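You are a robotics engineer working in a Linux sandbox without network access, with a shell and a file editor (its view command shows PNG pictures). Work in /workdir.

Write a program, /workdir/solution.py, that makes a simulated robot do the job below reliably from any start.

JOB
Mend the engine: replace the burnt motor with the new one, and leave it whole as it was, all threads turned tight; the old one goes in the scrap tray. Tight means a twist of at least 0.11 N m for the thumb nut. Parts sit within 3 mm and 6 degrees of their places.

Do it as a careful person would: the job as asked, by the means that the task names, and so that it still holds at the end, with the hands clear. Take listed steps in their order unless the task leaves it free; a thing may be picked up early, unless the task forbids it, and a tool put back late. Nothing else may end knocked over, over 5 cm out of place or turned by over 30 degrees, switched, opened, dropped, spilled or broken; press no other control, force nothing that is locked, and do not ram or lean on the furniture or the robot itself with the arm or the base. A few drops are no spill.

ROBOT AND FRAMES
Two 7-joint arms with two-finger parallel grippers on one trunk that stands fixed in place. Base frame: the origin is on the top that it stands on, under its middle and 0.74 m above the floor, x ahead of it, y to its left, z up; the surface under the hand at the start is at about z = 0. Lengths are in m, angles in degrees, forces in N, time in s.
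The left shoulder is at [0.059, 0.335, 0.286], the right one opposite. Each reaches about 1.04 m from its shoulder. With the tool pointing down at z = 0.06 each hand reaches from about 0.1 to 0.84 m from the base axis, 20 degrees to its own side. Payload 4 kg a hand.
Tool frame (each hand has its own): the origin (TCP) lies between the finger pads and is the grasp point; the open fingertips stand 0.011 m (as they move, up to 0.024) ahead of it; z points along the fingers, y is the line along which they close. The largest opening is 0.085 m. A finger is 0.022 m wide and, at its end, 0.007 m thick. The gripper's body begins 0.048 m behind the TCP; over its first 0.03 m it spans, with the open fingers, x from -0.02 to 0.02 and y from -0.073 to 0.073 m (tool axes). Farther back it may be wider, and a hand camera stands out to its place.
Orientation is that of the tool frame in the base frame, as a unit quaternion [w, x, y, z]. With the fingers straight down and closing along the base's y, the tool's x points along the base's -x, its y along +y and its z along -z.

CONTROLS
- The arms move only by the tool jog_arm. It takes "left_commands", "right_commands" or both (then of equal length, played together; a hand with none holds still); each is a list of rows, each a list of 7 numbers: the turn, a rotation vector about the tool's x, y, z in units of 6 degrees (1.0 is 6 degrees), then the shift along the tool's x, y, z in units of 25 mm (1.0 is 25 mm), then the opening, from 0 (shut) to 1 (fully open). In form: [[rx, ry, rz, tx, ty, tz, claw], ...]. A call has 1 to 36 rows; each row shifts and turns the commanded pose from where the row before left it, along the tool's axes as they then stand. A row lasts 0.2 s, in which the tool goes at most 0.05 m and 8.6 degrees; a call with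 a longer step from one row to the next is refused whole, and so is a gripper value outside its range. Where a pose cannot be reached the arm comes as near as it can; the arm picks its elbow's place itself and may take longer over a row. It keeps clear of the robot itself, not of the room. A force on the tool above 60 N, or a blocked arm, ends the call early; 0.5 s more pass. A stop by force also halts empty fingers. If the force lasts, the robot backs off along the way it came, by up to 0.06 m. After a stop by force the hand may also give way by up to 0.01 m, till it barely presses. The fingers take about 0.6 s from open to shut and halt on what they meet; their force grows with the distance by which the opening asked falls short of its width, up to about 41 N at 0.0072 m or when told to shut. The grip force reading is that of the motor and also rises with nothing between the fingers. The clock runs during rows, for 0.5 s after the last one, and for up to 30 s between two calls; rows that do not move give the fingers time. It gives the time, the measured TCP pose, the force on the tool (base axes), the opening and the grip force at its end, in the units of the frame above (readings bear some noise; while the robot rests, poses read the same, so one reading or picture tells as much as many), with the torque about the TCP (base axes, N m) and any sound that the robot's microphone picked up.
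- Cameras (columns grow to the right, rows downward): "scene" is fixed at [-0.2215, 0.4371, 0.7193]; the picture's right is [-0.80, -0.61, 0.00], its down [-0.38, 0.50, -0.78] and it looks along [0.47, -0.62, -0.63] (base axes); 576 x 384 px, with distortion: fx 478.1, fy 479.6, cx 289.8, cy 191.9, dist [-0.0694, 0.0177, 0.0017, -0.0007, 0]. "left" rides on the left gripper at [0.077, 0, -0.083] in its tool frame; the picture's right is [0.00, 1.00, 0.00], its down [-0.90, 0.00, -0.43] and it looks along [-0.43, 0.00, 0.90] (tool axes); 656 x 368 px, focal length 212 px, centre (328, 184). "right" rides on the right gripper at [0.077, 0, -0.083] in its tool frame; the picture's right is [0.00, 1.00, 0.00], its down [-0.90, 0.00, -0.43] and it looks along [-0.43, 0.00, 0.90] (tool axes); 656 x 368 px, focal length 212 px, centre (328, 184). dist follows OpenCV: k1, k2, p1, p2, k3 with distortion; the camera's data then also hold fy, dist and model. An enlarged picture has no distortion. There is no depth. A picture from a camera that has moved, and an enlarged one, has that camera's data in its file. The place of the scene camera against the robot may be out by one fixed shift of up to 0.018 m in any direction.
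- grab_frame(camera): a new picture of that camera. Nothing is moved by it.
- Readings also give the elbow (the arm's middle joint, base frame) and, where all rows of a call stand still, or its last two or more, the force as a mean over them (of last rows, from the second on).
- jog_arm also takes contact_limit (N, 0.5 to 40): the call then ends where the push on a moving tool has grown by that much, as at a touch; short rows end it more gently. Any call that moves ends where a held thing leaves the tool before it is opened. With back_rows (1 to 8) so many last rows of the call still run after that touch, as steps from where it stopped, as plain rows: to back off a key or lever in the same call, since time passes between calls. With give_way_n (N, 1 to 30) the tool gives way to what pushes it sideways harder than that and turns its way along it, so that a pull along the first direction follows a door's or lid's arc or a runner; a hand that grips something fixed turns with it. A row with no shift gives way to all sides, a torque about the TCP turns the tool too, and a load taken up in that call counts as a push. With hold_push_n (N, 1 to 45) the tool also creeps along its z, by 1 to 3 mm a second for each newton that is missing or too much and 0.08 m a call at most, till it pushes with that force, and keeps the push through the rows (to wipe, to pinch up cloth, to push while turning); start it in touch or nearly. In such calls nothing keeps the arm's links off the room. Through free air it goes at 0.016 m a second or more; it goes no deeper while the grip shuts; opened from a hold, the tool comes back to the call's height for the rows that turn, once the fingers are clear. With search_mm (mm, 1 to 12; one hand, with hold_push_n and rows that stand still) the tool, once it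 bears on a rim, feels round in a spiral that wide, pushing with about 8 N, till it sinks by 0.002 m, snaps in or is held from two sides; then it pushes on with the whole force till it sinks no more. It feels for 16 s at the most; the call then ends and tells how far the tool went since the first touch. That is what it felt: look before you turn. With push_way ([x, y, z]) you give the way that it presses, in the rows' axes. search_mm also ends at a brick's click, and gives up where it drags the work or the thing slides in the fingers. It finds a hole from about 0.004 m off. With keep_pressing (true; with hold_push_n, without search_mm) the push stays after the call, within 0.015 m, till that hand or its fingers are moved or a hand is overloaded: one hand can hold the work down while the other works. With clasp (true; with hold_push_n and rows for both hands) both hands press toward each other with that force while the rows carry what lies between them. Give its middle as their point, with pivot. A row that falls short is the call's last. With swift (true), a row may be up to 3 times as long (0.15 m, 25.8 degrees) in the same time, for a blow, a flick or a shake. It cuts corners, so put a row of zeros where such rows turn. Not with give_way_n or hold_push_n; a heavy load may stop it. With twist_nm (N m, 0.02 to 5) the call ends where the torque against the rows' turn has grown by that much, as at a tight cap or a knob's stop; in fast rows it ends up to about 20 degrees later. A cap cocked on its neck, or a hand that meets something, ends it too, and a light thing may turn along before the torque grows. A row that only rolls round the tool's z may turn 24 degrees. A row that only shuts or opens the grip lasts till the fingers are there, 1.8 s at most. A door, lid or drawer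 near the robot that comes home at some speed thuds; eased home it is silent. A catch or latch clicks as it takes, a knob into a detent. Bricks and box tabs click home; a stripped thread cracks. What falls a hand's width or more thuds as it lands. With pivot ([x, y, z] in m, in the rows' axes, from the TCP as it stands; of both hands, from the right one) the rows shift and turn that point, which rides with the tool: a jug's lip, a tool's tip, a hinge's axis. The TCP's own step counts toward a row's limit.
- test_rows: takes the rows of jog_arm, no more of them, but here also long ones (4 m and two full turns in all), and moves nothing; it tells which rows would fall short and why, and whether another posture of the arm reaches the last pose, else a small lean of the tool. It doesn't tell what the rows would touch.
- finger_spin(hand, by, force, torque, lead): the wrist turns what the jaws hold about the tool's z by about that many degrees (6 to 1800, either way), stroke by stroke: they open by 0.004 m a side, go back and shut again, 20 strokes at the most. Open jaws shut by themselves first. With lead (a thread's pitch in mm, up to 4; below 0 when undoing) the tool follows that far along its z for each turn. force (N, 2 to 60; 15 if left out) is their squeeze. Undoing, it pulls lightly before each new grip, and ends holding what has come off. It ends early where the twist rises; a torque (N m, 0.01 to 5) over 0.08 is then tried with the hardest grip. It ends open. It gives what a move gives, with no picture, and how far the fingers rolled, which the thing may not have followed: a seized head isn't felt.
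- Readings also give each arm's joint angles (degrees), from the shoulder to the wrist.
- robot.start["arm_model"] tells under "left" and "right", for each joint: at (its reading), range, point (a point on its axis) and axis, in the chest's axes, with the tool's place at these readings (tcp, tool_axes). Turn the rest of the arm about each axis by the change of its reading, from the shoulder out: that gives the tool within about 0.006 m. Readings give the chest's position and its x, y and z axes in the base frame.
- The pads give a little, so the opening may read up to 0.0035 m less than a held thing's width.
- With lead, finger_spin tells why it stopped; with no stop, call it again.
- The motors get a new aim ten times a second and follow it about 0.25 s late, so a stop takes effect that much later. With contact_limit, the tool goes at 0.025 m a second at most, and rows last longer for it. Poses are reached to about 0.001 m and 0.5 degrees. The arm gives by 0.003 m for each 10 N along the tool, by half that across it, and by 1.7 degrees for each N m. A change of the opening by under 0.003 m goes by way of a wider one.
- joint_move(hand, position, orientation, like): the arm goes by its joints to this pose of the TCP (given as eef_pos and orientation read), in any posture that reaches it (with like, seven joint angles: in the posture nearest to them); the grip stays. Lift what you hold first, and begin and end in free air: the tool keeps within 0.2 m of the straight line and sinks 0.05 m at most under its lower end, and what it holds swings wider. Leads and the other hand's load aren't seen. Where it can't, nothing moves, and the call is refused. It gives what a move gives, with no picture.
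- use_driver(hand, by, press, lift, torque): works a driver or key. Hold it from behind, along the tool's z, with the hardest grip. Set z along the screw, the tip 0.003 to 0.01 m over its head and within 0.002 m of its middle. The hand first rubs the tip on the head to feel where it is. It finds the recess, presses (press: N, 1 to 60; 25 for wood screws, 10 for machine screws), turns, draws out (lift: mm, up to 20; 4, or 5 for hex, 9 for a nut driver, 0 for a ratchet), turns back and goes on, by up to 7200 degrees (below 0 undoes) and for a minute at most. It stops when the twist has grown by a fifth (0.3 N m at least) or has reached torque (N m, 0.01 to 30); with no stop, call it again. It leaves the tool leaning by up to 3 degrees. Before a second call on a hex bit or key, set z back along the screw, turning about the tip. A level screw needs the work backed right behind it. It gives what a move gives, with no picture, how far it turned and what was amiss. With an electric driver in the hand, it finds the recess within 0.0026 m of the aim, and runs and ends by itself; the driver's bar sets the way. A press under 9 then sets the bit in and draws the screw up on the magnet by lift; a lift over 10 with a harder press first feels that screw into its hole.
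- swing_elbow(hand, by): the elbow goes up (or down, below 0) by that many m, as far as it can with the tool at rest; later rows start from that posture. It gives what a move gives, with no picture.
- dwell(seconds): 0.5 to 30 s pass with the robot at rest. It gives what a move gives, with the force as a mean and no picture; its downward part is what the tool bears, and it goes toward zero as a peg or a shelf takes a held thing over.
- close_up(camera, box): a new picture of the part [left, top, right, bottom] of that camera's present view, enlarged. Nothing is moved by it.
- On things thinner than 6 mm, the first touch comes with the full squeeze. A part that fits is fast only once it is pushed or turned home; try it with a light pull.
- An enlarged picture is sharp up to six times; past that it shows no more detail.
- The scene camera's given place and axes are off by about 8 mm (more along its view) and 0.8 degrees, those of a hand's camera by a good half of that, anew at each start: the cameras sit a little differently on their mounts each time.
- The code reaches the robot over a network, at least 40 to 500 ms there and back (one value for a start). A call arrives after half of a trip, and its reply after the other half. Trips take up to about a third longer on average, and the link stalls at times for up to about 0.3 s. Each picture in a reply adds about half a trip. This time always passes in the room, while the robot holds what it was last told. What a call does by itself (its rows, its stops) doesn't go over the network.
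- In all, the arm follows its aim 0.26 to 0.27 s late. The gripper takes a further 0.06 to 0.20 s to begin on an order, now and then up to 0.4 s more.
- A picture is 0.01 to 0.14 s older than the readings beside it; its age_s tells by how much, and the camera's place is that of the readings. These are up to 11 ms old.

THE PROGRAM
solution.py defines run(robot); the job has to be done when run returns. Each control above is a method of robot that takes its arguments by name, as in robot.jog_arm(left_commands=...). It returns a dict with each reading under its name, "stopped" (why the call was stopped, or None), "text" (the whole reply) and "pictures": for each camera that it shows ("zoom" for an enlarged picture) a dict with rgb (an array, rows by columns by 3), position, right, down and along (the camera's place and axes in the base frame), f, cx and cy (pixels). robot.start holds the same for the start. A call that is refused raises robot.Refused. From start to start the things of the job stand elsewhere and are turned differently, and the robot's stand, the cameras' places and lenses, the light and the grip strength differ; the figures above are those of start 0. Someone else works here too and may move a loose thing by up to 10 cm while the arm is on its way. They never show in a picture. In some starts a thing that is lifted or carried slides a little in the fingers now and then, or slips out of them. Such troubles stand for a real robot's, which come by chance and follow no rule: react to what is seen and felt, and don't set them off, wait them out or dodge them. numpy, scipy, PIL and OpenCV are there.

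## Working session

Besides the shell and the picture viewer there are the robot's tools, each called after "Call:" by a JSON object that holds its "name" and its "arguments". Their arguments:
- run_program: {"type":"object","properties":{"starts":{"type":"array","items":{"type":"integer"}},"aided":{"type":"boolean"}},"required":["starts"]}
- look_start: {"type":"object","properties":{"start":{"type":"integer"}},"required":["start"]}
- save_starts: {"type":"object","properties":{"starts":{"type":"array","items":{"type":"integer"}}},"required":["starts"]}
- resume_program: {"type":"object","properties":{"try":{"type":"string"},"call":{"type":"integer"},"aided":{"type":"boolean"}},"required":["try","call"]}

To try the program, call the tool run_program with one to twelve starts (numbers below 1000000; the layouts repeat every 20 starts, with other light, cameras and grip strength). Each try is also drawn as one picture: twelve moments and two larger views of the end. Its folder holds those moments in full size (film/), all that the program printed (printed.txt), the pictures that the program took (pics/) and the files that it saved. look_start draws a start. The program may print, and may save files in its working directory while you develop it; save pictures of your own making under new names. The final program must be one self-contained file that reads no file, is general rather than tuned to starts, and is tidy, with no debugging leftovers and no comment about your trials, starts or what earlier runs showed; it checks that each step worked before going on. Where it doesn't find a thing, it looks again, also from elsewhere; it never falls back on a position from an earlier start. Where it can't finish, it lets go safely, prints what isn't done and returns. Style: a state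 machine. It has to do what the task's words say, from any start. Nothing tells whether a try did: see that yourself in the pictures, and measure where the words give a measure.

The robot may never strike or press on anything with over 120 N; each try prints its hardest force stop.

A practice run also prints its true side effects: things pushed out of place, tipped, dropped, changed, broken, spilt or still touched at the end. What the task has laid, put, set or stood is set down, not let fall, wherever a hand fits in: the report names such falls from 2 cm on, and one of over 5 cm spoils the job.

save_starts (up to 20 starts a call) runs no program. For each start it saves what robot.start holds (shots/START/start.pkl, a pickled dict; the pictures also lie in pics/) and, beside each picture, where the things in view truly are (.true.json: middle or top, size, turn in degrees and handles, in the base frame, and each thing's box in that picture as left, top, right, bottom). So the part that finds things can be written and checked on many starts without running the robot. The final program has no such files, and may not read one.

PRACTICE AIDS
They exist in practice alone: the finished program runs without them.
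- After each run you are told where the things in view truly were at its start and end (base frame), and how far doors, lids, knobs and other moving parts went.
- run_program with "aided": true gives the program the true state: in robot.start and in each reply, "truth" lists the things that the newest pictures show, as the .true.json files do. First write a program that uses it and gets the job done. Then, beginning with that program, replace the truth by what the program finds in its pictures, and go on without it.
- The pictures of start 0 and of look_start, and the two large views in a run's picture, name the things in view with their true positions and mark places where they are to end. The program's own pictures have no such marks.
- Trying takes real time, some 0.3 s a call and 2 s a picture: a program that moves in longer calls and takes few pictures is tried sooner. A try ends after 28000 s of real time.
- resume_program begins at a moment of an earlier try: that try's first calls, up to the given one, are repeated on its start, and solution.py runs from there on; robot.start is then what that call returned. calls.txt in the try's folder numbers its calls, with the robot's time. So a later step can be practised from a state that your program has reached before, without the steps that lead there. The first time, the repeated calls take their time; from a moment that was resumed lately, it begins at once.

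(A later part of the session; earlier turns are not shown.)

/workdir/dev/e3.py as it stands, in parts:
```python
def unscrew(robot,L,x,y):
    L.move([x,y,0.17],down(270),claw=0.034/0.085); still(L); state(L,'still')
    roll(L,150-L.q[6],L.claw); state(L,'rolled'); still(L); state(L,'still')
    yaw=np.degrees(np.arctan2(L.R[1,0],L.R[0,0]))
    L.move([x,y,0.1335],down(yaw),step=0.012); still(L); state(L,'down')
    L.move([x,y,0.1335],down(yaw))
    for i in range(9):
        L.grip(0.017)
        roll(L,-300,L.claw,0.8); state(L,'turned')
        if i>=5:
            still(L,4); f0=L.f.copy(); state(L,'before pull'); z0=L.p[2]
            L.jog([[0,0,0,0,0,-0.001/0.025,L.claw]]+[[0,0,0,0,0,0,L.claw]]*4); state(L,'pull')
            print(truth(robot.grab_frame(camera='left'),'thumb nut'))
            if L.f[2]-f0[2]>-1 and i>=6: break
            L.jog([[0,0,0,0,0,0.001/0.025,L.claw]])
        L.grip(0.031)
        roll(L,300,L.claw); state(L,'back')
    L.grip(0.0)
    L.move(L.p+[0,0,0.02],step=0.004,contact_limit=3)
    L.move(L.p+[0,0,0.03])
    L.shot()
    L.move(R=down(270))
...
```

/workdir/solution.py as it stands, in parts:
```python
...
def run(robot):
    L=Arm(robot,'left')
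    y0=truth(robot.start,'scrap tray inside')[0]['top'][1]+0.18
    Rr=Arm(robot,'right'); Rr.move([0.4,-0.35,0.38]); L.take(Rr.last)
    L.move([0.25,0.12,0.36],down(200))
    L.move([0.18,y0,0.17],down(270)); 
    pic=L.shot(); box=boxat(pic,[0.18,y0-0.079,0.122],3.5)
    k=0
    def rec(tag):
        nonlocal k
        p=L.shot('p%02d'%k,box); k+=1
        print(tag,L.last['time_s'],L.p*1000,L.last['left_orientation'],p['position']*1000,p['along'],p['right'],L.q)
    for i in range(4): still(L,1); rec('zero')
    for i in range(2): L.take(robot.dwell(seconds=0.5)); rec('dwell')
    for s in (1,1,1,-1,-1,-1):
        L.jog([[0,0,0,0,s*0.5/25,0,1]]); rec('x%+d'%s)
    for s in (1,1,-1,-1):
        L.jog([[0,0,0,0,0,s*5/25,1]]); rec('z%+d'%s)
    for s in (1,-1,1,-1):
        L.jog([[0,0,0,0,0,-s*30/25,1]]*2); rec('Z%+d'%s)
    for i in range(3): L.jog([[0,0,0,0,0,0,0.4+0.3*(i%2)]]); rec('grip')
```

```bash
cd /workdir; cat > dev/lib1.py <<'E'
import numpy as np, cv2, pickle
from scipy.spatial.transform import Rotation
np.set_printoptions(precision=4, suppress=True, linewidth=200)
LOG=open('log.txt','a')
def log(*a): print(*a,file=LOG,flush=True)
UP=np.array([0,0,1.])
def turn(v): return Rotation.from_rotvec(np.radians(np.asarray(v,float))).as_matrix()
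def turn_of(R): return np.degrees(Rotation.from_matrix(R).as_rotvec())
def attitude(yaw,lean=(0,0)): return turn([lean[0],lean[1],0])@turn([0,0,yaw])@np.diag([1.,-1,-1])
def wrap(a): return (a+180)%360-180
def split(R):
    z=R[:,2]; ax=np.cross(-UP,z); s=np.linalg.norm(ax)
    lean=ax/s*np.degrees(np.arctan2(s,-z[2])) if s>1e-9 else np.zeros(3)
    x=turn(-lean)@R[:,0]
    return np.degrees(np.arctan2(x[1],x[0])),lean[:2]
def tip(w):
    y=0.037-(0.0854-w)/2
    return 0.011+np.sqrt(0.0575**2-y*y)-0.044
class Hand:
    def __init__(s,robot,side):
        s.robot=robot; s.side=side; s.sign=1 if side=='left' else -1
        s.base=np.array([0.06,0.33*s.sign]); s.read(robot.start); s.width=min(s.opening,0.085); s.sync()
    def read(s,d):
        s.last=d; k=s.side+'_'
        s.p=np.array(d[k+'eef_pos']); w,x,y,z=d[k+'orientation']; s.R=Rotation.from_quat([x,y,z,w]).as_matrix()
        s.opening=d[k+'opening']; s.f=np.array(d[k+'ft_force']); s.t=np.array(d[k+'ft_torque']); s.q=d[k+'joint angles']; s.gf=d[k+'grip_force']
        return d
    def bearing(s,p): return np.degrees(np.arctan2(p[1]-s.base[1],p[0]-s.base[0]))
    def sync(s):
        yaw,lean=split(s.R); g=s.bearing(s.p)-s.sign*s.q[6]
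        s.aim=np.r_[s.p,g+wrap(yaw-g),lean]
    def here(s):
        yaw,lean=split(s.R); return np.r_[s.p,s.aim[3]+wrap(yaw-s.aim[3]),lean]
    def rows(s,a,b,width,step=0.035,rate=8.0):
        d=b-a
        only_roll=np.linalg.norm(d[[0,1,2,4,5]]*[1,1,1,1e-3,1e-3])<1e-9
        n=max(1,int(np.ceil(max(np.linalg.norm(d[:3])/step,(abs(d[3])+np.hypot(d[4],d[5]))/(14 if only_roll else rate))-1e-6)))
        out=[]; R=attitude(a[3],a[4:])
        for i in range(1,n+1):
            c=a+d*i/n; Rn=attitude(c[3],c[4:])
            out.append([*map(float,np.round(turn_of(R.T@Rn)/6,9)),*map(float,R.T@d[:3]/n/0.025),float(np.clip(width/0.085,0,1))]); R=Rn
        return out
    def play(s,rows,**kw):
        for i in range(0,len(rows),36):
            d=s.read(s.robot.jog_arm(**{s.side+'_commands':rows[i:i+36]},**kw))
            if d['stopped']: return d['stopped']
    def pose(s,p=None,yaw=None,lean=None,z=None):
        a=s.aim.copy()
        if p is not None: a[:len(p)]=p
        if z is not None: a[2]=z
        if yaw is not None: a[3]=yaw
        if lean is not None: a[4:]=lean
        return a
    def go(s,*poses,width=None,step=0.035,rate=8.0,tag='',**kw):
        if width is not None: s.width=width
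        rows=[]; a=s.aim
        for b in poses: b=np.array(b,float); rows+=s.rows(a,b,s.width,step,rate); a=b
        stop=s.play(rows,**kw); s.aim=a.copy(); e=s.here()-a
        log(f"{s.side[0]} {s.last['time_s']} {tag} to {a} err {np.round(e[:3]*1000,1)} {np.round(e[3:],1)} f {s.f} tq {s.t} o {s.opening} gf {s.gf} q {s.q} {(stop or '')[:110]}")
        if stop or np.linalg.norm(e[:3])>0.006 or abs(e[3:]).max()>3: s.sync()
        return stop
    def settle(s,goal,tol=0.0006,tries=4):
        goal=np.array(goal,float)
        for i in range(tries):
            e=goal-s.here()
            if np.linalg.norm(e[:2])<tol and abs(e[2])<2*tol and abs(e[3:]).max()<0.35: break
            s.go(s.aim+e*0.7,tag='settle')
        s.aim=s.aim
    def grip(s,w,n=1):
        s.width=w; s.play([[0,0,0,0,0,0,float(np.clip(w/0.085,0,1))]]*n)
        log(f"{s.side[0]} {s.last['time_s']} grip {w} -> {s.opening} gf {s.gf} p {s.p} f {s.f} tq {s.t}")
    def feel(s,n=5):
        s.grip(s.width,n); return s.f
    def shot(s,name=None,box=None,cam=None):
        cam=cam or s.side
        d=s.robot.grab_frame(camera=cam) if box is None else s.robot.close_up(camera=cam,box=[int(v) for v in box])
        pic=d['pictures'][cam if box is None else 'zoom']; s.truth=d.get('truth',[])
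        if name:
            pickle.dump(dict(pic=pic,p=s.p,R=s.R,opening=s.opening,truth=d.get('truth')),open(name+'.pkl','wb'))
        return pic
    def show(s):
        for t in s.truth:
            if not any(k in t['name'] for k in ('plug','lead','leaflet','tray','service')): log('    ',*t.values())
def project(pic,P):
    d=np.array(P,float)-pic['position']; z=d@pic['along']
    return np.stack([pic['cx']+pic['f']*(d@pic['right'])/z,pic['cy']+pic['f']*(d@pic['down'])/z],-1)
def boxat(pic,P,k):
    u,v=project(pic,P); h,w=pic['rgb'].shape[:2]; bw,bh=w/k,h/k
    l=np.clip(u-bw/2,0,w-bw); t=np.clip(v-bh/2,0,h-bh)
    return [l,t,l+bw,t+bh]
def truth(d,name): return [t for t in (d.get('truth',[]) if isinstance(d,dict) else d) if t['name']==name]
def P(x,y,z,yaw=-90,lx=0,ly=0): return np.array([x,y,z,yaw,lx,ly],float)
E
cat > dev/e5.py <<'E'
def stroke(L,deg,shut,wide,lead):
    n=int(np.ceil(abs(deg)/15)); c=lambda w:w/0.085
    z=lambda w:[[0,0,0,0,0,0,c(w)]]
    return z(shut)+[[0,0,deg/n/6,0,0,lead*deg/360/n/25,c(shut)]]*n
def unscrew(robot,L,x,y):
    b=L.bearing([x,y])
    L.go(P(x,y,0.17,b-190),width=0.034); L.go(P(x,y,0.132,b-190),step=0.015); L.settle(P(x,y,0.132,b-190))
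    for i in range(9):
        c=0.017/0.085; o=0.031/0.085
        if i:
            L.play([[0,0,0,0,0,0,o]]+[[0,0,365/18/6,0,0,0,o]]*18+[[0,0,0,0,0,0,c]])
        else: L.grip(0.017)
        log('  back',L.last['time_s'],L.here(),L.f,L.t,L.q)
        L.play([[0,0,-365/18/6,0,0,-0.8/18/25,c]]*18); L.width=0.017
        log('  turned',L.last['time_s'],L.here(),L.f,L.t,L.q)
        if i>=5:
            L.sync(); a=L.aim.copy()
            if not L.go(L.pose(z=a[2]+0.008),step=0.0012,contact_limit=3.0,tag='pull'): break
            L.go(a)
    L.grip(0.0); L.go(L.pose(z=0.17)); L.go(P(x,y,0.17)); pic=L.shot('nuthand%.3f'%y); L.show()
def put(L,p,limit=3):
    L.go(P(0.29,0.2,0.2),P(p[0],p[1],0.2),P(p[0],p[1],p[2]+0.008)); L.go(L.pose(z=p[2]-0.006),contact_limit=limit,step=0.002,tag='touch'); L.feel()
    L.grip(min(0.085,L.opening+0.016)); L.go(L.pose(z=L.aim[2]+0.07),step=0.02)
def run(robot):
    L=Hand(robot,'left'); R=Hand(robot,'right'); log(L.aim,R.aim)
    y0=truth(robot.start,'scrap tray inside')[0]['top'][1]+0.18
    R.go(R.pose(z=0.38),P(0.38,-0.5,0.38,90))
    L.go(L.pose(z=0.38),P(0.25,0.05,0.36,-180)); L.shot('cal0')
    L.go(P(0.23,y0-0.03,0.18,-180)); L.shot('cal1')
    L.go(P(0.18,y0+0.02,0.17,-90)); L.shot('cal2')
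    L.go(P(0.18,y0+0.02,0.28,-90)); L.shot('cal3')
    L.go(P(0.14,y0-0.03,0.18,0)); L.shot('cal4')
    L.go(P(0.18,y0-0.08,0.18,70)); L.shot('cal5')
    for k,y in enumerate((y0-0.079,y0+0.017)):
        L.shot(); n=min(truth(L.truth,'thumb nut'),key=lambda t:abs(t['centre'][1]-y))['centre']
        unscrew(robot,L,n[0],n[1])
        put(L,[0.36,y0+0.32+0.06*k,0.027]); L.shot('nutdown%d'%k); L.show(); L.go(L.pose(z=0.2),P(0.29,0.2,0.2),P(0.18,y0,0.2),width=0.085)
    L.shot('body0'); L.show()
    L.go(P(0.18,y0,0.13)); L.settle(P(0.18,y0,0.13))
    if L.go(P(0.18,y0,0.103),contact_limit=5): return
    L.settle(P(0.18,y0,0.103)); L.feel(); L.grip(0); L.feel(); L.shot('body1')
    if L.go(L.pose(z=0.115),step=0.002,contact_limit=10): return
    L.feel()
    if L.go(L.pose(z=0.19),step=0.005,contact_limit=6): return
    L.feel(); L.shot('body2'); L.show()
    put(L,[0.44,y0+0.42,0.103-0.043],5); L.shot('body3'); L.show(); L.go(L.pose(z=0.2),P(0.29,0.2,0.2),P(0.18,y0-0.03,0.2),width=0.085)
    L.shot('open0'); L.show()
    print('done')
E
cat dev/lib1.py dev/e5.py > solution.py
```

```text
(no output)
```

Call:
{"name": "run_program", "arguments": {"starts": [19,6,12,2], "aided": true}}

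```text
start 19: the program ran to its end; ended at 299 s after 100 calls; force stops 0; side effects: none; picture: runs/007_start19/film.png
truly, at the start (base frame, m): new motor middle [0.147, 0.247, 0.022], turned 109.0 degrees; engine body middle [0.18, 0.052, 0.085], turned -90.0 degrees; thumb nut middle [0.18, 0.067, 0.114], turned -90.0 degrees; thumb nut middle [0.18, -0.029, 0.114], turned -90.0 degrees; scrap tray inside top [0.18, -0.13, 0.013], turned -90.0 degrees; engine leaflet middle [0.41, 0.05, 0.133], turned -89.0 degrees; scrap tray middle [0.18, -0.13, 0.019], turned -90.0 degrees; engine chassis middle [0.18, 0.05, 0.062], turned -90.0 degrees; service board middle [0.18, 0.05, 0.011], turned -90.0 degrees
truly, at the end (base frame, m): new motor middle [0.147, 0.247, 0.022], turned 109.0 degrees; motor clamp middle [0.181, 0.019, 0.066], turned -90.0 degrees; ballast block middle [0.181, 0.019, 0.08], turned -90.0 degrees; circuit board middle [0.181, 0.019, 0.092], turned -90.0 degrees; engine body middle [0.44, 0.473, 0.042], turned -90.0 degrees; thumb nut middle [0.36, 0.429, 0.008], turned 77.0 degrees; thumb nut middle [0.365, 0.371, 0.008], turned 75.0 degrees; burnt motor middle [0.181, 0.02, 0.056], turned -90.0 degrees; engine chassis middle [0.18, 0.05, 0.062], turned -90.0 degrees; service board middle [0.18, 0.05, 0.011], turned -90.0 degrees; scrap tray middle [0.18, -0.13, 0.019], turned -90.0 degrees; engine leaflet middle [0.415, 0.052, 0.133], turned -90.0 degrees; blue plug middle [0.426, -0.509, 0.007], turned -90.0 degrees; blue plug middle [0.426, -0.455, 0.007], turned -90.0 degrees; purple plug middle [0.426, -0.561, 0.007], turned -90.0 degrees; blue lead middle [0.301, -0.482, 0.003]
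done

start 6: the program ran to its end; ended at 300 s after 98 calls; force stops 0; side effects: none; picture: runs/007_start6/film.png
truly, at the start (base frame, m): new motor middle [0.138, 0.149, 0.022], turned -74.0 degrees; engine body middle [0.18, -0.048, 0.085], turned -90.0 degrees; thumb nut middle [0.18, -0.033, 0.114], turned -90.0 degrees; thumb nut middle [0.18, -0.129, 0.114], turned -90.0 degrees; scrap tray inside top [0.18, -0.23, 0.013], turned -90.0 degrees; engine leaflet middle [0.462, -0.096, 0.133], turned -87.0 degrees; blue plug middle [0.426, -0.555, 0.007], turned -90.0 degrees; blue plug middle [0.426, -0.609, 0.007], turned -90.0 degrees; purple plug middle [0.426, -0.661, 0.007], turned -90.0 degrees; blue lead middle [0.301, -0.582, 0.003]; purple plug middle [0.426, -0.715, 0.007], turned -90.0 degrees; purple lead middle [0.301, -0.688, 0.003]
truly, at the end (base frame, m): new motor middle [0.138, 0.149, 0.022], turned -74.0 degrees; motor clamp middle [0.18, -0.081, 0.066], turned -90.0 degrees; ballast block middle [0.18, -0.081, 0.08], turned -90.0 degrees; circuit board middle [0.18, -0.081, 0.092], turned -90.0 degrees; engine body middle [0.44, 0.373, 0.042], turned -90.0 degrees; thumb nut middle [0.359, 0.33, 0.008], turned 76.0 degrees; thumb nut middle [0.362, 0.268, 0.008], turned 78.0 degrees; burnt motor middle [0.18, -0.08, 0.056], turned -90.0 degrees; scrap tray inside top [0.18, -0.23, 0.013], turned -90.0 degrees; engine chassis middle [0.18, -0.05, 0.062], turned -90.0 degrees; service board middle [0.18, -0.05, 0.011], turned -90.0 degrees; scrap tray middle [0.18, -0.23, 0.019], turned -90.0 degrees; engine leaflet middle [0.462, -0.096, 0.133], turned -87.0 degrees; blue plug middle [0.426, -0.555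, 0.007], turned -90.0 degrees; blue plug middle [0.426, -0.609, 0.007], turned -90.0 degrees; blue lead middle [0.301, -0.582, 0.003]
done

start 12: the program ran to its end; ended at 316 s after 106 calls; force stops 0; side effects: none; picture: runs/007_start12/film.png
truly, at the start (base frame, m): new motor middle [0.297, -0.012, 0.013], turned -126.0 degrees; engine body middle [0.18, -0.048, 0.085], turned -90.0 degrees; thumb nut middle [0.18, -0.033, 0.114], turned -90.0 degrees; thumb nut middle [0.18, -0.129, 0.114], turned -90.0 degrees; scrap tray inside top [0.18, -0.23, 0.013], turned -90.0 degrees; engine leaflet middle [0.465, -0.019, 0.133], turned -93.0 degrees; blue plug middle [0.426, -0.555, 0.007], turned -90.0 degrees; blue plug middle [0.426, -0.609, 0.007], turned -90.0 degrees; purple plug middle [0.426, -0.661, 0.007], turned -90.0 degrees; blue lead middle [0.301, -0.582, 0.003]; purple plug middle [0.426, -0.715, 0.007], turned -90.0 degrees; purple lead middle [0.301, -0.688, 0.003]; green plug middle [0.427, -0.767, 0.007], turned -90.0 degrees; green plug middle [0.427, -0.821, 0.007], turned -90.0 degrees; green lead middle [0.301, -0.794, 0.003]
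truly, at the end (base frame, m): new motor middle [0.297, -0.012, 0.013], turned -126.0 degrees; motor clamp middle [0.18, -0.081, 0.066], turned -89.0 degrees; ballast block middle [0.18, -0.081, 0.08], turned -89.0 degrees; circuit board middle [0.181, -0.081, 0.092], turned -89.0 degrees; engine body middle [0.44, 0.372, 0.042], turned -90.0 degrees; thumb nut middle [0.362, 0.329, 0.008], turned 77.0 degrees; thumb nut middle [0.361, 0.269, 0.008], turned 76.0 degrees; burnt motor middle [0.18, -0.08, 0.056], turned -89.0 degrees; scrap tray inside top [0.18, -0.23, 0.013], turned -90.0 degrees; engine chassis middle [0.18, -0.05, 0.062], turned -89.0 degrees; service board middle [0.18, -0.05, 0.011], turned -90.0 degrees; scrap tray middle [0.18, -0.23, 0.019], turned -90.0 degrees; engine leaflet middle [0.465, -0.019, 0.133], turned -93.0 degrees; blue plug middle [0.426, -0.555, 0.007], turned -90.0 degrees; blue plug middle [0.426, -0.609, 0.007], turned -90.0 degrees; blue lead middle [0.301, -0.582, 0.003]
done

start 2: the program ran to its end; ended at 320 s after 109 calls; force stops 0; side effects: none; picture: runs/007_start2/film.png
truly, at the start (base frame, m): new motor middle [0.287, 0.147, 0.012], turned 74.0 degrees; engine body middle [0.18, -0.048, 0.085], turned -90.0 degrees; thumb nut middle [0.18, -0.033, 0.114], turned -90.0 degrees; thumb nut middle [0.18, -0.129, 0.114], turned -90.0 degrees; scrap tray inside top [0.18, -0.23, 0.013], turned -90.0 degrees; engine leaflet middle [0.469, -0.014, 0.133], turned -107.0 degrees; blue plug middle [0.426, -0.555, 0.007], turned -90.0 degrees; scrap tray middle [0.18, -0.23, 0.019], turned -90.0 degrees; blue plug middle [0.426, -0.609, 0.007], turned -90.0 degrees; blue lead middle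 [0.301, -0.582, 0.003]
truly, at the end (base frame, m): new motor middle [0.287, 0.147, 0.012], turned 74.0 degrees; ballast block middle [0.18, -0.081, 0.08], turned -89.0 degrees; circuit board middle [0.18, -0.081, 0.092], turned -89.0 degrees; engine body middle [0.438, 0.368, 0.042], turned -89.0 degrees; thumb nut middle [0.36, 0.328, 0.008], turned 75.0 degrees; thumb nut middle [0.362, 0.268, 0.008], turned 75.0 degrees; scrap tray inside top [0.18, -0.23, 0.013], turned -90.0 degrees; engine chassis middle [0.178, -0.051, 0.062], turned -89.0 degrees; service board middle [0.18, -0.05, 0.011], turned -90.0 degrees; scrap tray middle [0.18, -0.23, 0.019], turned -90.0 degrees; engine leaflet middle [0.469, -0.014, 0.133], turned -107.0 degrees; blue plug middle [0.426, -0.555, 0.007], turned -90.0 degrees; blue plug middle [0.426, -0.609, 0.007], turned -90.0 degrees; blue lead middle [0.301, -0.582, 0.003]; purple plug middle [0.426, -0.661, 0.007], turned -90.0 degrees; purple lead middle [0.301, -0.688, 0.003]
done
```

```bash
cd /workdir; cat runs/007_start19/log.txt | cut -c1-250
```

```text
[   0.3959    0.234     0.3577 -180.        0.        0.    ] [  0.4533  -0.0784   0.2948 180.       0.       0.    ]
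r 4.0  to [ 0.38 -0.5   0.38 90.    0.    0.  ] err [-1.6  0.2 -1.6] [-0.1  0.   0.3] f [ 0.  -0.2  1.3] tq [ 0.    0.03 -0.03] o 0.0851 gf 0.1 q [-18.2, 6.4, 11.5, 86.7, -1.1, 87.3, 119.6] 
l 6.4  to [   0.25    0.05    0.36 -180.      0.      0.  ] err [-1.   1.4 -0.8] [ 0.1  0.2 -0.1] f [0.6 0.2 0.1] tq [0.   0.02 0.01] o 0.0852 gf 0.2 q [-2.3, 11.4, -69.4, 91.9, 10.8, 84.3, 112.1] 
l 8.8  to [   0.23    0.02    0.18 -180.      0.      0.  ] err [ 0.6  0.2 -0.3] [0.  0.1 0.1] f [-0.3  0.1  0.1] tq [0.02 0.   0.01] o 0.0852 gf 0.0 q [18.7, 26.2, -57.5, 113.0, 26.9, 55.5, 90.6] 
l 12.3  to [  0.18   0.07   0.17 -90.     0.     0.  ] err [-0.5 -0.2  0.6] [0.  0.1 0.1] f [ 1.1 -0.4 -0.5] tq [-0.02  0.04 -0.03] o 0.0852 gf 0.1 q [32.3, 12.0, -37.8, 125.1, 10.1, 45.9, 13.4] 
l 14.3  to [  0.18   0.07   0.28 -90.     0.     0.  ] err [-0.8 -0.4  2.7] [-0.2 -0.1  0.1] f [-0.1 -0.5  0.6] tq [0.02 0.   0.01] o 0.0852 gf 0.0 q [26.4, 0.1, -38.2, 111.2, 0.0, 68.6, 25.5] 
l 17.9  to [0.14 0.02 0.18 0.   0.   0.  ] err [ 0.5 -1.4 -0.4] [0.2 0.3 0.1] f [-0.5  0.2  0. ] tq [-0.05 -0.01  0.  ] o 0.0852 gf 0.0 q [49.7, 14.6, -30.7, 118.6, 9.6, 49.5, -86.2] 
l 21.0  to [ 0.18 -0.03  0.18 70.    0.    0.  ] err [ 1.  -1.2  0.2] [-0.1 -0.1  0.3] f [ 0.2  0.6 -0.1] tq [-0.02 -0.02  0.01] o 0.0852 gf 0.0 q [60.9, 19.4, -13.1, 109.3, 5.1, 51.9, -146.4] 
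l 32.0  to [   0.18     -0.029     0.17   -261.5172    0.        0.    ] err [ 0.5 -2.9  2.5] [0.3 0.1 0.2] f [ 0.  -0.8 -0.7] tq [-0.01  0.02  0.03] o 0.0337 gf 0.0 q [23.2, 58.2, -93.8, 108.6, 58.4, 83.2, 130.1] 
l 33.3  to [   0.18     -0.029     0.132  -261.5172    0.        0.    ] err [-0.4 -3.3  1.9] [-0.   0.1  0.2] f [ 0.8  0.5 -0.1] tq [ 0.01 -0.03 -0.01] o 0.0337 gf 0.0 q [24.5, 61.0, -89.7, 111.8, 62.7, 79.3, 127.9] 
l 34.3 settle to [   0.1803   -0.0267    0.1307 -261.485    -0.0441   -0.1739] err [-0.4 -2.7  2. ] [-0.1  0.1  0.3] f [0.5 0.5 0. ] tq [ 0.   -0.04  0.01] o 0.0337 gf 0.1 q [24.1, 60.9, -89.8, 112.5, 62.8, 79.0, 127.7] 
l 35.7 grip 0.017 -> 0.0217 gf 18.6 p [ 0.1801 -0.0283  0.1327] f [-2.5  3.7  0.9] tq [0.   0.03 0.02]
  back 35.7 [   0.1801   -0.0283    0.1327 -261.2399   -0.0622   -0.2486] [-2.5  3.7  0.9] [0.   0.03 0.02] [24.2, 61.2, -90.3, 112.8, 63.3, 79.6, 126.8]
  turned 41.5 [   0.1806   -0.0283    0.1328 -256.3531   -0.1609   -0.0193] [-2.3  1.   0.6] [ 0.01  0.   -0.01] [118.1, 38.5, 70.8, 115.9, -43.8, 58.2, -129.0]
  back 48.9 [   0.1803   -0.0278    0.1329 -261.4883    0.024    -0.3231] [-2.3  1.7  0.1] [ 0.01  0.04 -0.01] [25.0, 49.9, -78.1, 112.8, 54.8, 67.0, 135.5]
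  turned 54.8 [   0.1803   -0.0278    0.133  -256.3531    0.0901   -0.0708] [-2.7 -0.2 -0.5] [-0.01  0.11  0.  ] [120.4, 42.8, 77.0, 115.9, -48.0, 62.7, -124.5]
  back 62.1 [   0.1809   -0.0287    0.1329 -261.2399    0.087    -0.0746] [-1.5  1.  -0.3] [ 0.   -0.07  0.03] [24.7, 51.3, -79.5, 112.5, 55.7, 68.4, 134.5]
  turned 68.1 [   0.1804   -0.0285    0.1332 -255.8705   -0.1408   -0.1807] [-1.6 -1.5  0. ] [-0.1   0.07  0.01] [118.2, 38.2, 70.5, 115.9, -43.5, 57.8, -129.8]
  back 75.3 [   0.1809   -0.0288    0.1324 -261.4015    0.        0.    ] [-0.8 -1.4  1. ] [0.02 0.04 0.01] [24.8, 50.2, -78.1, 112.5, 54.7, 66.9, 135.9]
  turned 81.2 [   0.1806   -0.0284    0.1329 -256.1019   -0.0707   -0.0903] [-2.9 -1.6 -0.5] [-0.05  0.18 -0.02] [120.3, 42.5, 76.8, 116.0, -47.9, 62.3, -124.8]
  back 88.4 [   0.1806   -0.0287    0.1332 -261.4015    0.0869   -0.0747] [-2.   0.   0.1] [-0.01  0.    0.05] [25.3, 48.9, -76.7, 112.4, 53.5, 65.9, 136.9]
  turned 94.3 [   0.1806   -0.0284    0.1333 -255.8705   -0.1408   -0.1807] [-1.2 -1.4  3.8] [-0.13  0.09 -0.02] [117.5, 37.3, 69.1, 115.9, -42.5, 57.0, -130.9]
  back 101.7 [   0.1814   -0.0274    0.1323 -261.3268   -0.2239   -0.2606] [-2.1 -1.6  0.4] [-0.04 -0.02  0.  ] [23.8, 54.9, -83.8, 113.1, 59.0, 72.0, 131.3]
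  turned 107.6 [   0.1802   -0.0282    0.1329 -256.0313    0.0903   -0.0706] [1.1 4.3 0.5] [0.08 0.02 0.02] [119.9, 41.8, 75.6, 115.8, -46.9, 61.7, -125.9]
l 109.8 pull to [  0.1802  -0.0282   0.1409 103.9687   0.0903  -0.0706] err [ 1.7 -0.2  0.2] [-0.2 -0.2 -0.1] f [ 0.1  0.5 -0.2] tq [ 0.04 -0.02 -0.04] o 0.0214 gf 17.0 q [120.3, 40.9, 76.4, 115.3, -45.9, 62.3, -126.3] 
l 111.0 grip 0.0 -> 0.0214 gf 37.0 p [ 0.1819 -0.0283  0.1409] f [-0.7  0.4 -0.2] tq [0.01 0.02 0.01]
l 111.9  to [  0.1802  -0.0282   0.17   103.9687   0.0903  -0.0706] err [0.8 0.3 0.4] [-0.3 -0.2 -0.1] f [ 1.  -0.2 -0.2] tq [-0.01  0.01 -0.02] o 0.0214 gf 36.7 q [122.8, 38.3, 79.7, 113.0, -42.0, 65.7, -129.3] 
l 117.7  to [  0.18   -0.029   0.17  -90.      0.      0.   ] err [ 1.4  0.2 -0.5] [-0.3 -0.  -0.2] f [ 0.  -0.4  0.3] tq [-0.02 -0.02 -0.03] o 0.0214 gf 36.1 q [92.5, 20.3, 27.8, 111.9, -11.9, 50.5, 31.7] 
     new motor [0.147, 0.247, 0.022] [0.064, 0.024, 0.026] 109.0 0 [0.009, 0.035]
     engine body [0.18, 0.052, 0.085] [0.206, 0.056, 0.084] -90.0 0 [0.043, 0.127]
     thumb nut [0.18, 0.067, 0.114] [0.022, 0.022, 0.016] -90.0 0 [0.106, 0.122]
     thumb nut [0.181, -0.027, 0.155] [0.022, 0.022, 0.016] 76.0 0 [0.147, 0.163]
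     engine chassis [0.18, 0.05, 0.062] [0.226, 0.056, 0.106] -90.0 0 [0.009, 0.115]
l 122.7  to [  0.36    0.37    0.035 -90.      0.      0.   ] err [5.5 0.7 0.4] [-0.1 -0.  -0.3] f [ 0.4 -0.5  0.8] tq [-0.01  0.04  0.01] o 0.0214 gf 36.6 q [15.5, 33.6, 31.5, 133.3, -46.2, 23.7, 145.2] 
l 125.0 touch to [  0.36    0.37    0.021 -90.      0.      0.   ] err [ 5.2 -0.2  3.2] [-0.2 -0.  -0.2] f [-0.2  0.1  0.1] tq [-0.02 -0.01  0.  ] o 0.0214 gf 36.2 q [13.1, 35.2, 28.2, 133.5, -48.6, 21.3, 147.2] stopped in row 7 (left hand): the forc
l 126.8 grip 0.0 -> 0.0214 gf 36.9 p [0.3652 0.3698 0.0242] f [0.1 0.3 0.9] tq [0.04 0.02 0.  ]
l 128.2 grip 0.0374 -> 0.0371 gf 0.0 p [0.3652 0.3698 0.0241] f [-0.7 -0.4 -0.1] tq [-0.02 -0.02  0.  ]
l 129.7  to [  0.3652   0.3698   0.0942 -90.1621  -0.0002  -0.1621] err [-2.7 -1.7  0.4] [ 0.  -0.  -0.2] f [ 0.1  0.5 -0.8] tq [-0.03 -0.03  0.02] o 0.0371 gf 0.0 q [25.6, 24.8, 43.2, 131.1, -31.0, 34.0, 131.5] 
     new motor [0.147, 0.247, 0.022] [0.064, 0.024, 0.026] 109.0 0 [0.009, 0.035]
     engine body [0.18, 0.052, 0.085] [0.206, 0.056, 0.084] -90.0 0 [0.043, 0.127]
     thumb nut [0.18, 0.067, 0.114] [0.022, 0.022, 0.016] -90.0 0 [0.106, 0.122]
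     thumb nut [0.365, 0.371, 0.008] [0.022, 0.022, 0.016] 75.0 0 [0.0, 0.016]
     engine chassis [0.18, 0.05, 0.062] [0.226, 0.056, 0.106] -90.0 0 [0.009, 0.115]
l 134.2  to [  0.18   0.05   0.2  -90.     0.     0.  ] err [-2.   1.5 -1.2] [-0.2 -0.  -0.2] f [-0.4  0.   0.5] tq [-0.02  0.01  0.  ] o 0.0855 gf 0.0 q [92.2, 7.6, 28.5, 121.4, -4.5, 51.9, 28.9] 
l 140.1  to [   0.18     0.067    0.17  -255.474    0.       0.   ] err [-0.8  0.1 -0.4] [-0.1 -0.  -0.3] f [-0.3  0.   0.7] tq [-0.03  0.    0.05] o 0.0337 gf 0.0 q [27.3, 13.6, -44.9, 124.9, 13.6, 46.0, 174.8] 
l 141.4  to [   0.18     0.067    0.132 -255.474    0.       0.   ] err [-4.1  0.8 -0.6] [ 0.   0.  -0.2] f [-0.4 -0.1 -0.3] tq [-0.03  0.    0.02] o 0.0337 gf 0.0 q [25.2, 21.9, -51.4, 128.6, 26.8, 40.4, 160.0] 
l 142.4 settle to [   0.1829    0.0664    0.1324 -255.4849   -0.0144    0.1125] err [-2.7  0.1 -0.4] [ 0.  -0.1 -0.2] f [-0.6 -0.8  0.3] tq [-0.01 -0.01  0.  ] o 0.0337 gf 0.0 q [24.7, 22.0, -51.3, 128.2, 26.8, 40.8, 160.7] 
l 143.6 grip 0.017 -> 0.0212 gf 19.0 p [0.18   0.0667 0.1319] f [ 0.7 -0.1  0.1] tq [-0.02  0.02 -0.01]
  back 143.6 [   0.18      0.0667    0.1319 -255.4585    0.0205   -0.1607] [ 0.7 -0.1  0.1] [-0.02  0.02 -0.01] [24.7, 22.0, -51.3, 128.2, 26.8, 40.7, 160.6]
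  turned 149.6 [   0.1804    0.0669    0.1326 -250.3031   -0.2532    0.0382] [-2.4  3.9  3. ] [0.05 0.06 0.  ] [124.8, 40.9, 91.1, 131.2, -48.8, 60.8, -114.0]
  back 157.3 [   0.1805    0.0668    0.1316 -255.7801    0.0704    0.0905] [ 0.8  0.4 -0.3] [0. 0. 0.] [10.9, 41.4, -81.6, 127.7, 50.6, 57.6, 132.8]
  turned 163.0 [   0.1806    0.0669    0.1323 -250.4627   -0.3193   -0.055 ] [-1.1  2.   0. ] [ 0.02  0.03 -0.02] [124.7, 40.0, 90.3, 131.3, -48.5, 59.8, -114.4]
  back 169.9 [   0.1808    0.0658    0.132  -255.7801   -0.1608   -0.0201] [0.2 0.1 0. ] [-0.02  0.03  0.  ] [10.6, 47.8, -87.7, 127.7, 55.3, 64.2, 126.5]
  turned 175.6 [   0.1807    0.0662    0.1322 -250.3691   -0.3195   -0.0553] [-0.6  0.3  1.1] [-0.01 -0.02  0.04] [124.1, 36.5, 86.6, 131.2, -46.0, 56.2, -118.2]
  back 182.5 [   0.1811    0.0661    0.1321 -255.4585   -0.2017    0.301 ] [-0.2  0.1 -0.5] [-0.01 -0.12 -0.01] [10.5, 42.0, -82.2, 127.7, 51.1, 58.0, 132.3]
  turned 188.2 [   0.1811    0.066     0.1326 -250.2094    0.        0.    ] [-2.2  1.3  4. ] [-0.07  0.06  0.  ] [123.4, 34.1, 83.6, 130.8, -43.6, 54.0, -121.6]
  back 195.8 [   0.1807    0.0663    0.132  -255.7801   -0.3217   -0.0401] [-0.1  0.4 -0.4] [ 0.02 -0.01  0.01] [10.4, 43.6, -84.0, 128.0, 52.7, 59.6, 130.3]
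  turned 201.5 [   0.181     0.0663    0.1324 -250.0497    0.        0.    ] [-3.   3.6  3.4] [ 0.06  0.08 -0.01] [124.0, 36.2, 86.0, 131.0, -45.4, 55.9, -119.3]
  back 209.5 [   0.1807    0.0662    0.1318 -255.7801    0.        0.    ] [-0.1  0.1  0.3] [ 0.01 -0.04  0.01] [11.0, 40.9, -81.0, 127.7, 50.4, 57.0, 133.3]
  turned 215.3 [   0.1806    0.0664    0.1326 -250.2094   -0.0279    0.1597] [0.  3.7 1.5] [ 0.05  0.04 -0.03] [124.5, 40.5, 90.4, 131.0, -48.4, 60.5, -114.6]
l 217.2 pull to [  0.1806   0.0664   0.1406 109.7906  -0.0279   0.1597] err [ 1.4 -0.6 -3.8] [-0.2 -0.2 -0.1] f [2.1 0.1 3.2] tq [ 0.03 -0.02  0.01] o 0.0213 gf 16.5 q [125.0, 40.1, 91.1, 130.6, -47.7, 60.8, -114.9] stopped in row 6 (left hand): the 
l 218.1  to [  0.1806   0.0664   0.1326 109.7906  -0.0279   0.1597] err [ 1.4 -0.7  3.9] [-0.2 -0.3 -0.2] f [ 1.8 -0.5 13.8] tq [ 0.05 -0.01 -0.02] o 0.0213 gf 17.3 q [125.0, 40.1, 91.1, 130.7, -47.8, 60.7, -114.9] 
  back 225.7 [  0.18     0.0674   0.1313 104.5415   0.2308   0.1111] [ 0.5 -0.8  0.5] [-0.05  0.   -0.01] [10.7, 49.2, -88.8, 127.7, 55.9, 65.8, 125.0]
  turned 231.4 [  0.1793   0.067    0.1317 109.9503   0.3192   0.0561] [ 2.   5.1 -0.1] [ 0.06 -0.03  0.02] [124.9, 40.7, 90.4, 131.0, -48.3, 60.4, -115.3]
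l 233.6 pull to [  0.1793   0.067    0.1397 109.9503   0.3192   0.0561] err [0.  0.2 0.2] [-0.3 -0.1 -0.1] f [-0.2  0.9  0. ] tq [ 0.02 -0.01  0.  ] o 0.0218 gf 17.6 q [126.0, 39.9, 91.9, 130.4, -46.7, 61.3, -116.0] 
l 234.5 grip 0.0 -> 0.0218 gf 36.2 p [0.1794 0.0672 0.1397] f [ 0.6  0.4 -1.2] tq [ 0.01 -0.01 -0.02]
l 235.5  to [  0.1793   0.067    0.17   109.9503   0.3192   0.0561] err [2.1 1.6 0.9] [-0.3 -0.2 -0. ] f [-0.5 -0.3 -0.1] tq [ 0.03  0.01 -0.01] o 0.0218 gf 36.3 q [129.7, 37.6, 97.7, 127.5, -41.5, 65.4, -119.4] 
l 241.5  to [  0.18    0.067   0.17  -90.      0.      0.   ] err [ 0.5  0.5 -0.1] [-0.4 -0.2  0.2] f [-1.   0.6  0.5] tq [ 0.03 -0.02 -0.01] o 0.0218 gf 36.0 q [102.5, 10.3, 43.6, 127.1, -10.3, 45.8, 38.2] 
     new motor [0.147, 0.247, 0.022] [0.064, 0.024, 0.026] 109.0 0 [0.009, 0.035]
     engine body [0.181, 0.052, 0.085] [0.206, 0.056, 0.084] -90.0 0 [0.043, 0.127]
     thumb nut [0.18, 0.068, 0.158] [0.022, 0.022, 0.016] 81.0 0 [0.15, 0.166]
     thumb nut [0.365, 0.371, 0.008] [0.022, 0.022, 0.016] 75.0 0 [0.0, 0.016]
     engine chassis [0.18, 0.05, 0.062] [0.226, 0.056, 0.106] -90.0 0 [0.009, 0.115]
l 246.4  to [  0.36    0.43    0.035 -90.      0.      0.   ] err [ 1.8 -2.3 -3.5] [-0.2 -0.1  0.2] f [-1.   0.3 -0.8] tq [ 0.03  0.05 -0.02] o 0.0218 gf 36.3 q [8.2, 36.1, 36.2, 131.4, -49.8, 27.2, 159.2] 
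l 248.4 touch to [  0.36    0.43    0.021 -90.      0.      0.   ] err [ 1.3 -1.4  3.3] [-0.3 -0.2  0.2] f [-1.2 -1.  -0.1] tq [-0.01 -0.03  0.  ] o 0.0218 gf 36.1 q [2.5, 35.8, 28.4, 131.4, -45.8, 22.9, 155.0] stopped in row 6 (left hand): the force
l 250.2 grip 0.0 -> 0.0218 gf 36.9 p [0.3604 0.429  0.0242] f [0.3 0.5 1.1] tq [-0.01  0.03  0.  ]
l 251.7 grip 0.0378 -> 0.0378 gf 0.0 p [0.3604 0.429  0.0242] f [ 0.1  0.6 -0.4] tq [-0.06  0.01  0.03]
l 253.3  to [  0.3613   0.4286   0.0943 -90.3242  -0.1616   0.1625] err [ 0.   1.4 -1.1] [ 0.2 -0.1 -0.1] f [-0.2 -0.3  1.1] tq [-0.02  0.   -0.06] o 0.0378 gf 0.0 q [12.6, 26.1, 41.3, 128.6, -30.4, 35.3, 141.6] 
     new motor [0.147, 0.247, 0.022] [0.064, 0.024, 0.026] 109.0 0 [0.009, 0.035]
     engine body [0.181, 0.052, 0.085] [0.206, 0.056, 0.084] -90.0 0 [0.043, 0.127]
     thumb nut [0.36, 0.429, 0.008] [0.022, 0.022, 0.016] 77.0 0 [0.0, 0.016]
     thumb nut [0.365, 0.371, 0.008] [0.022, 0.022, 0.016] 75.0 0 [0.0, 0.016]
     engine chassis [0.18, 0.05, 0.062] [0.226, 0.056, 0.106] -90.0 0 [0.009, 0.115]
l 258.0  to [  0.18   0.05   0.2  -90.     0.     0.  ] err [-1.1  0.3  1. ] [-0.3  0.   0.2] f [-0.7  0.3 -0.4] tq [-0.02 -0.03  0.01] o 0.0855 gf 0.1 q [83.9, 7.4, 19.3, 120.7, -3.1, 52.5, 27.4] 
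     new motor [0.147, 0.247, 0.022] [0.064, 0.024, 0.026] 109.0 0 [0.009, 0.035]
     circuit board [0.181, 0.019, 0.092] [0.112, 0.03, 0.012] -90.0 0 [0.086, 0.098]
     engine body [0.181, 0.052, 0.085] [0.206, 0.056, 0.084] -90.0 0 [0.043, 0.127]
     thumb nut [0.36, 0.429, 0.008] [0.022, 0.022, 0.016] 77.0 0 [0.0, 0.016]
     thumb nut [0.365, 0.371, 0.008] [0.022, 0.022, 0.016] 75.0 0 [0.0, 0.016]
     engine chassis [0.18, 0.05, 0.062] [0.226, 0.056, 0.106] -90.0 0 [0.009, 0.115]
l 259.6  to [  0.18   0.05   0.13 -90.     0.     0.  ] err [1.2 0.7 2.7] [-0.2  0.   0.2] f [0.3 0.2 0. ] tq [-0.03  0.04  0.  ] o 0.0855 gf 0.1 q [80.4, 15.6, 17.3, 127.3, -7.6, 38.1, 32.5] 
l 260.5 settle to [  0.1792   0.0495   0.1281 -89.8865  -0.0002  -0.1135] err [-0.1  0.3  2.1] [ 0.2 -0.1  0.2] f [ 1.  -0.2  0. ] tq [0.   0.03 0.04] o 0.0855 gf 0.0 q [80.7, 15.9, 17.2, 127.6, -7.8, 37.4, 31.8] 
l 261.5 settle to [  0.1798   0.0496   0.128  -90.1135   0.0567  -0.17  ] err [ 0.  -0.2  0.9] [-0.  -0.1  0.3] f [0.6 0.8 0.8] tq [-0.02 -0.02 -0.04] o 0.0855 gf 0.0 q [80.4, 16.2, 17.0, 127.5, -7.9, 37.3, 32.5] 
l 262.5 settle to [  0.1799   0.0501   0.1287 -90.       0.0566  -0.2835] err [0.7 0.1 1.6] [-0.2 -0.1  0.4] f [ 0.4  0.1 -0.5] tq [-0.04  0.02  0.01] o 0.0855 gf 0.1 q [80.3, 15.9, 17.1, 127.6, -7.8, 37.4, 32.6] 
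l 263.4 settle to [  0.1795   0.0499   0.1285 -89.8865   0.1132  -0.3403] err [0.2 0.7 1.1] [ 0.  -0.1  0. ] f [0.2 0.8 0.2] tq [ 0.   -0.01 -0.03] o 0.0855 gf 0.1 q [81.1, 15.9, 17.3, 127.8, -7.3, 37.1, 31.2] 
l 265.2  to [  0.18    0.05    0.103 -90.      0.      0.   ] err [0.5 0.6 1.4] [ 0.2  0.1 -0.2] f [-0.7  0.   1.3] tq [-0.01  0.01  0.04] o 0.0855 gf 0.0 q [79.3, 19.6, 15.7, 129.5, -9.3, 31.8, 33.3] 
l 266.2 settle to [  0.1797   0.0496   0.102  -90.1135  -0.057    0.1701] err [ 0.  -0.4  1. ] [-0.  -0.  -0.1] f [ 0.  -0.9  0.3] tq [ 0.    0.   -0.02] o 0.0855 gf 0.0 q [78.5, 19.9, 15.0, 129.5, -10.0, 31.6, 34.4] 
l 267.2 settle to [  0.1799   0.0501   0.102  -90.      -0.0003   0.1133] err [ 0.5 -0.1  0.9] [-0.2 -0.1 -0. ] f [-0.2 -0.7  0.8] tq [ 0.01 -0.03 -0.01] o 0.0855 gf 0.0 q [78.4, 19.9, 15.0, 129.6, -10.0, 31.4, 34.5] 
l 269.0 grip 0.085 -> 0.0855 gf 0.1 p [0.1803 0.0499 0.1029] f [-0.1  0.2  0.1] tq [-0.01  0.    0.01]
l 270.9 grip 0 -> 0.0419 gf 37.2 p [0.1803 0.0499 0.1029] f [ 0.8 -1.  -0.3] tq [ 0.04 -0.07  0.02]
l 272.7 grip 0 -> 0.0419 gf 37.4 p [0.1803 0.0499 0.1029] f [0.5 1.1 0.1] tq [ 0.08 -0.05  0.04]
l 275.2  to [  0.1799   0.0501   0.115  -90.      -0.0003   0.1133] err [ 0.8 -0.4  0.3] [-0.2 -0.3 -0.1] f [-0.1  0.  -1.9] tq [-0.08  0.01  0.01] o 0.0419 gf 37.6 q [78.9, 18.0, 15.6, 128.8, -8.9, 33.9, 33.4] 
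l 277.0 grip 0 -> 0.0419 gf 37.3 p [0.1805 0.0499 0.1151] f [ 0.3  0.  -1.8] tq [-0.11  0.01  0.  ]
l 280.8  to [  0.1799   0.0501   0.19   -90.      -0.0003   0.1133] err [ 0.7 -0.5  0.6] [-0.2 -0.3 -0.1] f [ 0.5  0.3 -1.9] tq [-0.13  0.04  0.  ] o 0.0419 gf 38.1 q [82.9, 8.5, 18.8, 121.9, -3.8, 49.9, 28.3] 
l 282.6 grip 0 -> 0.0419 gf 37.8 p [0.1807 0.0498 0.1903] f [ 0.4  0.  -2.4] tq [-0.06  0.    0.02]
     new motor [0.147, 0.247, 0.022] [0.064, 0.024, 0.026] 109.0 0 [0.009, 0.035]
     ballast block [0.181, 0.019, 0.08] [0.116, 0.034, 0.012] -90.0 0 [0.074, 0.086]
     circuit board [0.181, 0.019, 0.092] [0.112, 0.03, 0.012] -90.0 0 [0.086, 0.098]
     engine body [0.181, 0.051, 0.172] [0.206, 0.056, 0.084] -90.0 0 [0.13, 0.215]
     thumb nut [0.36, 0.429, 0.008] [0.022, 0.022, 0.016] 77.0 0 [0.0, 0.016]
     thumb nut [0.365, 0.371, 0.008] [0.022, 0.022, 0.016] 75.0 0 [0.0, 0.016]
     engine chassis [0.18, 0.05, 0.062] [0.226, 0.056, 0.106] -90.0 0 [0.009, 0.115]
l 287.5  to [  0.44    0.47    0.068 -90.      0.      0.   ] err [ 1.4 -0.1 -0.7] [0.2 0.  0. ] f [-0.5  0.3 -1.8] tq [-0.06  0.02  0.02] o 0.0419 gf 37.4 q [5.7, 37.2, 37.5, 113.8, -34.4, 40.4, 143.1] 
l 289.1 touch to [  0.44    0.47    0.054 -90.      0.      0.   ] err [ 1.6  0.7 11.5] [0.2 0.5 0. ] f [-0.3 -0.2  0. ] tq [0.11 0.01 0.04] o 0.0419 gf 37.9 q [5.6, 37.4, 37.2, 114.0, -34.3, 39.8, 142.9] stopped in row 4 (left hand): the force on th
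l 290.9 grip 0 -> 0.0419 gf 37.7 p [0.4405 0.4711 0.0654] f [0.6 0.1 0.9] tq [ 0.08 -0.01 -0.05]
l 292.3 grip 0.0579 -> 0.0584 gf 0.0 p [0.4405 0.4712 0.0653] f [ 0.6 -0.4  0. ] tq [0.01 0.   0.  ]
l 293.8  to [  0.4416   0.4707   0.1355 -89.8379   0.4862   0.0007] err [-2.3  0.6  0. ] [-0.1 -0.4 -0.1] f [-0.3 -0.7  0. ] tq [-0.02 -0.01  0.05] o 0.0584 gf 0.1 q [10.0, 29.8, 43.3, 110.4, -26.4, 50.0, 136.9] 
     new motor [0.147, 0.247, 0.022] [0.064, 0.024, 0.026] 109.0 0 [0.009, 0.035]
     engine body [0.44, 0.473, 0.042] [0.206, 0.056, 0.084] -90.0 0 [0.0, 0.084]
     thumb nut [0.36, 0.429, 0.008] [0.022, 0.022, 0.016] 77.0 0 [0.0, 0.016]
     thumb nut [0.365, 0.371, 0.008] [0.022, 0.022, 0.016] 75.0 0 [0.0, 0.016]
l 298.8  to [  0.18   0.02   0.2  -90.     0.     0.  ] err [-1.5  2.9  5.5] [-0.4 -0.2  0.1] f [0.4 0.  0.9] tq [-0.01  0.    0.  ] o 0.0854 gf 0.0 q [84.3, 10.1, 18.3, 116.4, -4.1, 54.0, 26.5] 
     new motor [0.147, 0.247, 0.022] [0.064, 0.024, 0.026] 109.0 0 [0.009, 0.035]
     ballast block [0.181, 0.019, 0.08] [0.116, 0.034, 0.012] -90.0 0 [0.074, 0.086]
     circuit board [0.181, 0.019, 0.092] [0.112, 0.03, 0.012] -90.0 0 [0.086, 0.098]
     engine body [0.44, 0.473, 0.042] [0.206, 0.056, 0.084] -90.0 0 [0.0, 0.084]
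     thumb nut [0.36, 0.429, 0.008] [0.022, 0.022, 0.016] 77.0 0 [0.0, 0.016]
     thumb nut [0.365, 0.371, 0.008] [0.022, 0.022, 0.016] 75.0 0 [0.0, 0.016]
     engine chassis [0.18, 0.05, 0.062] [0.226, 0.056, 0.106] -90.0 0 [0.009, 0.115]
```

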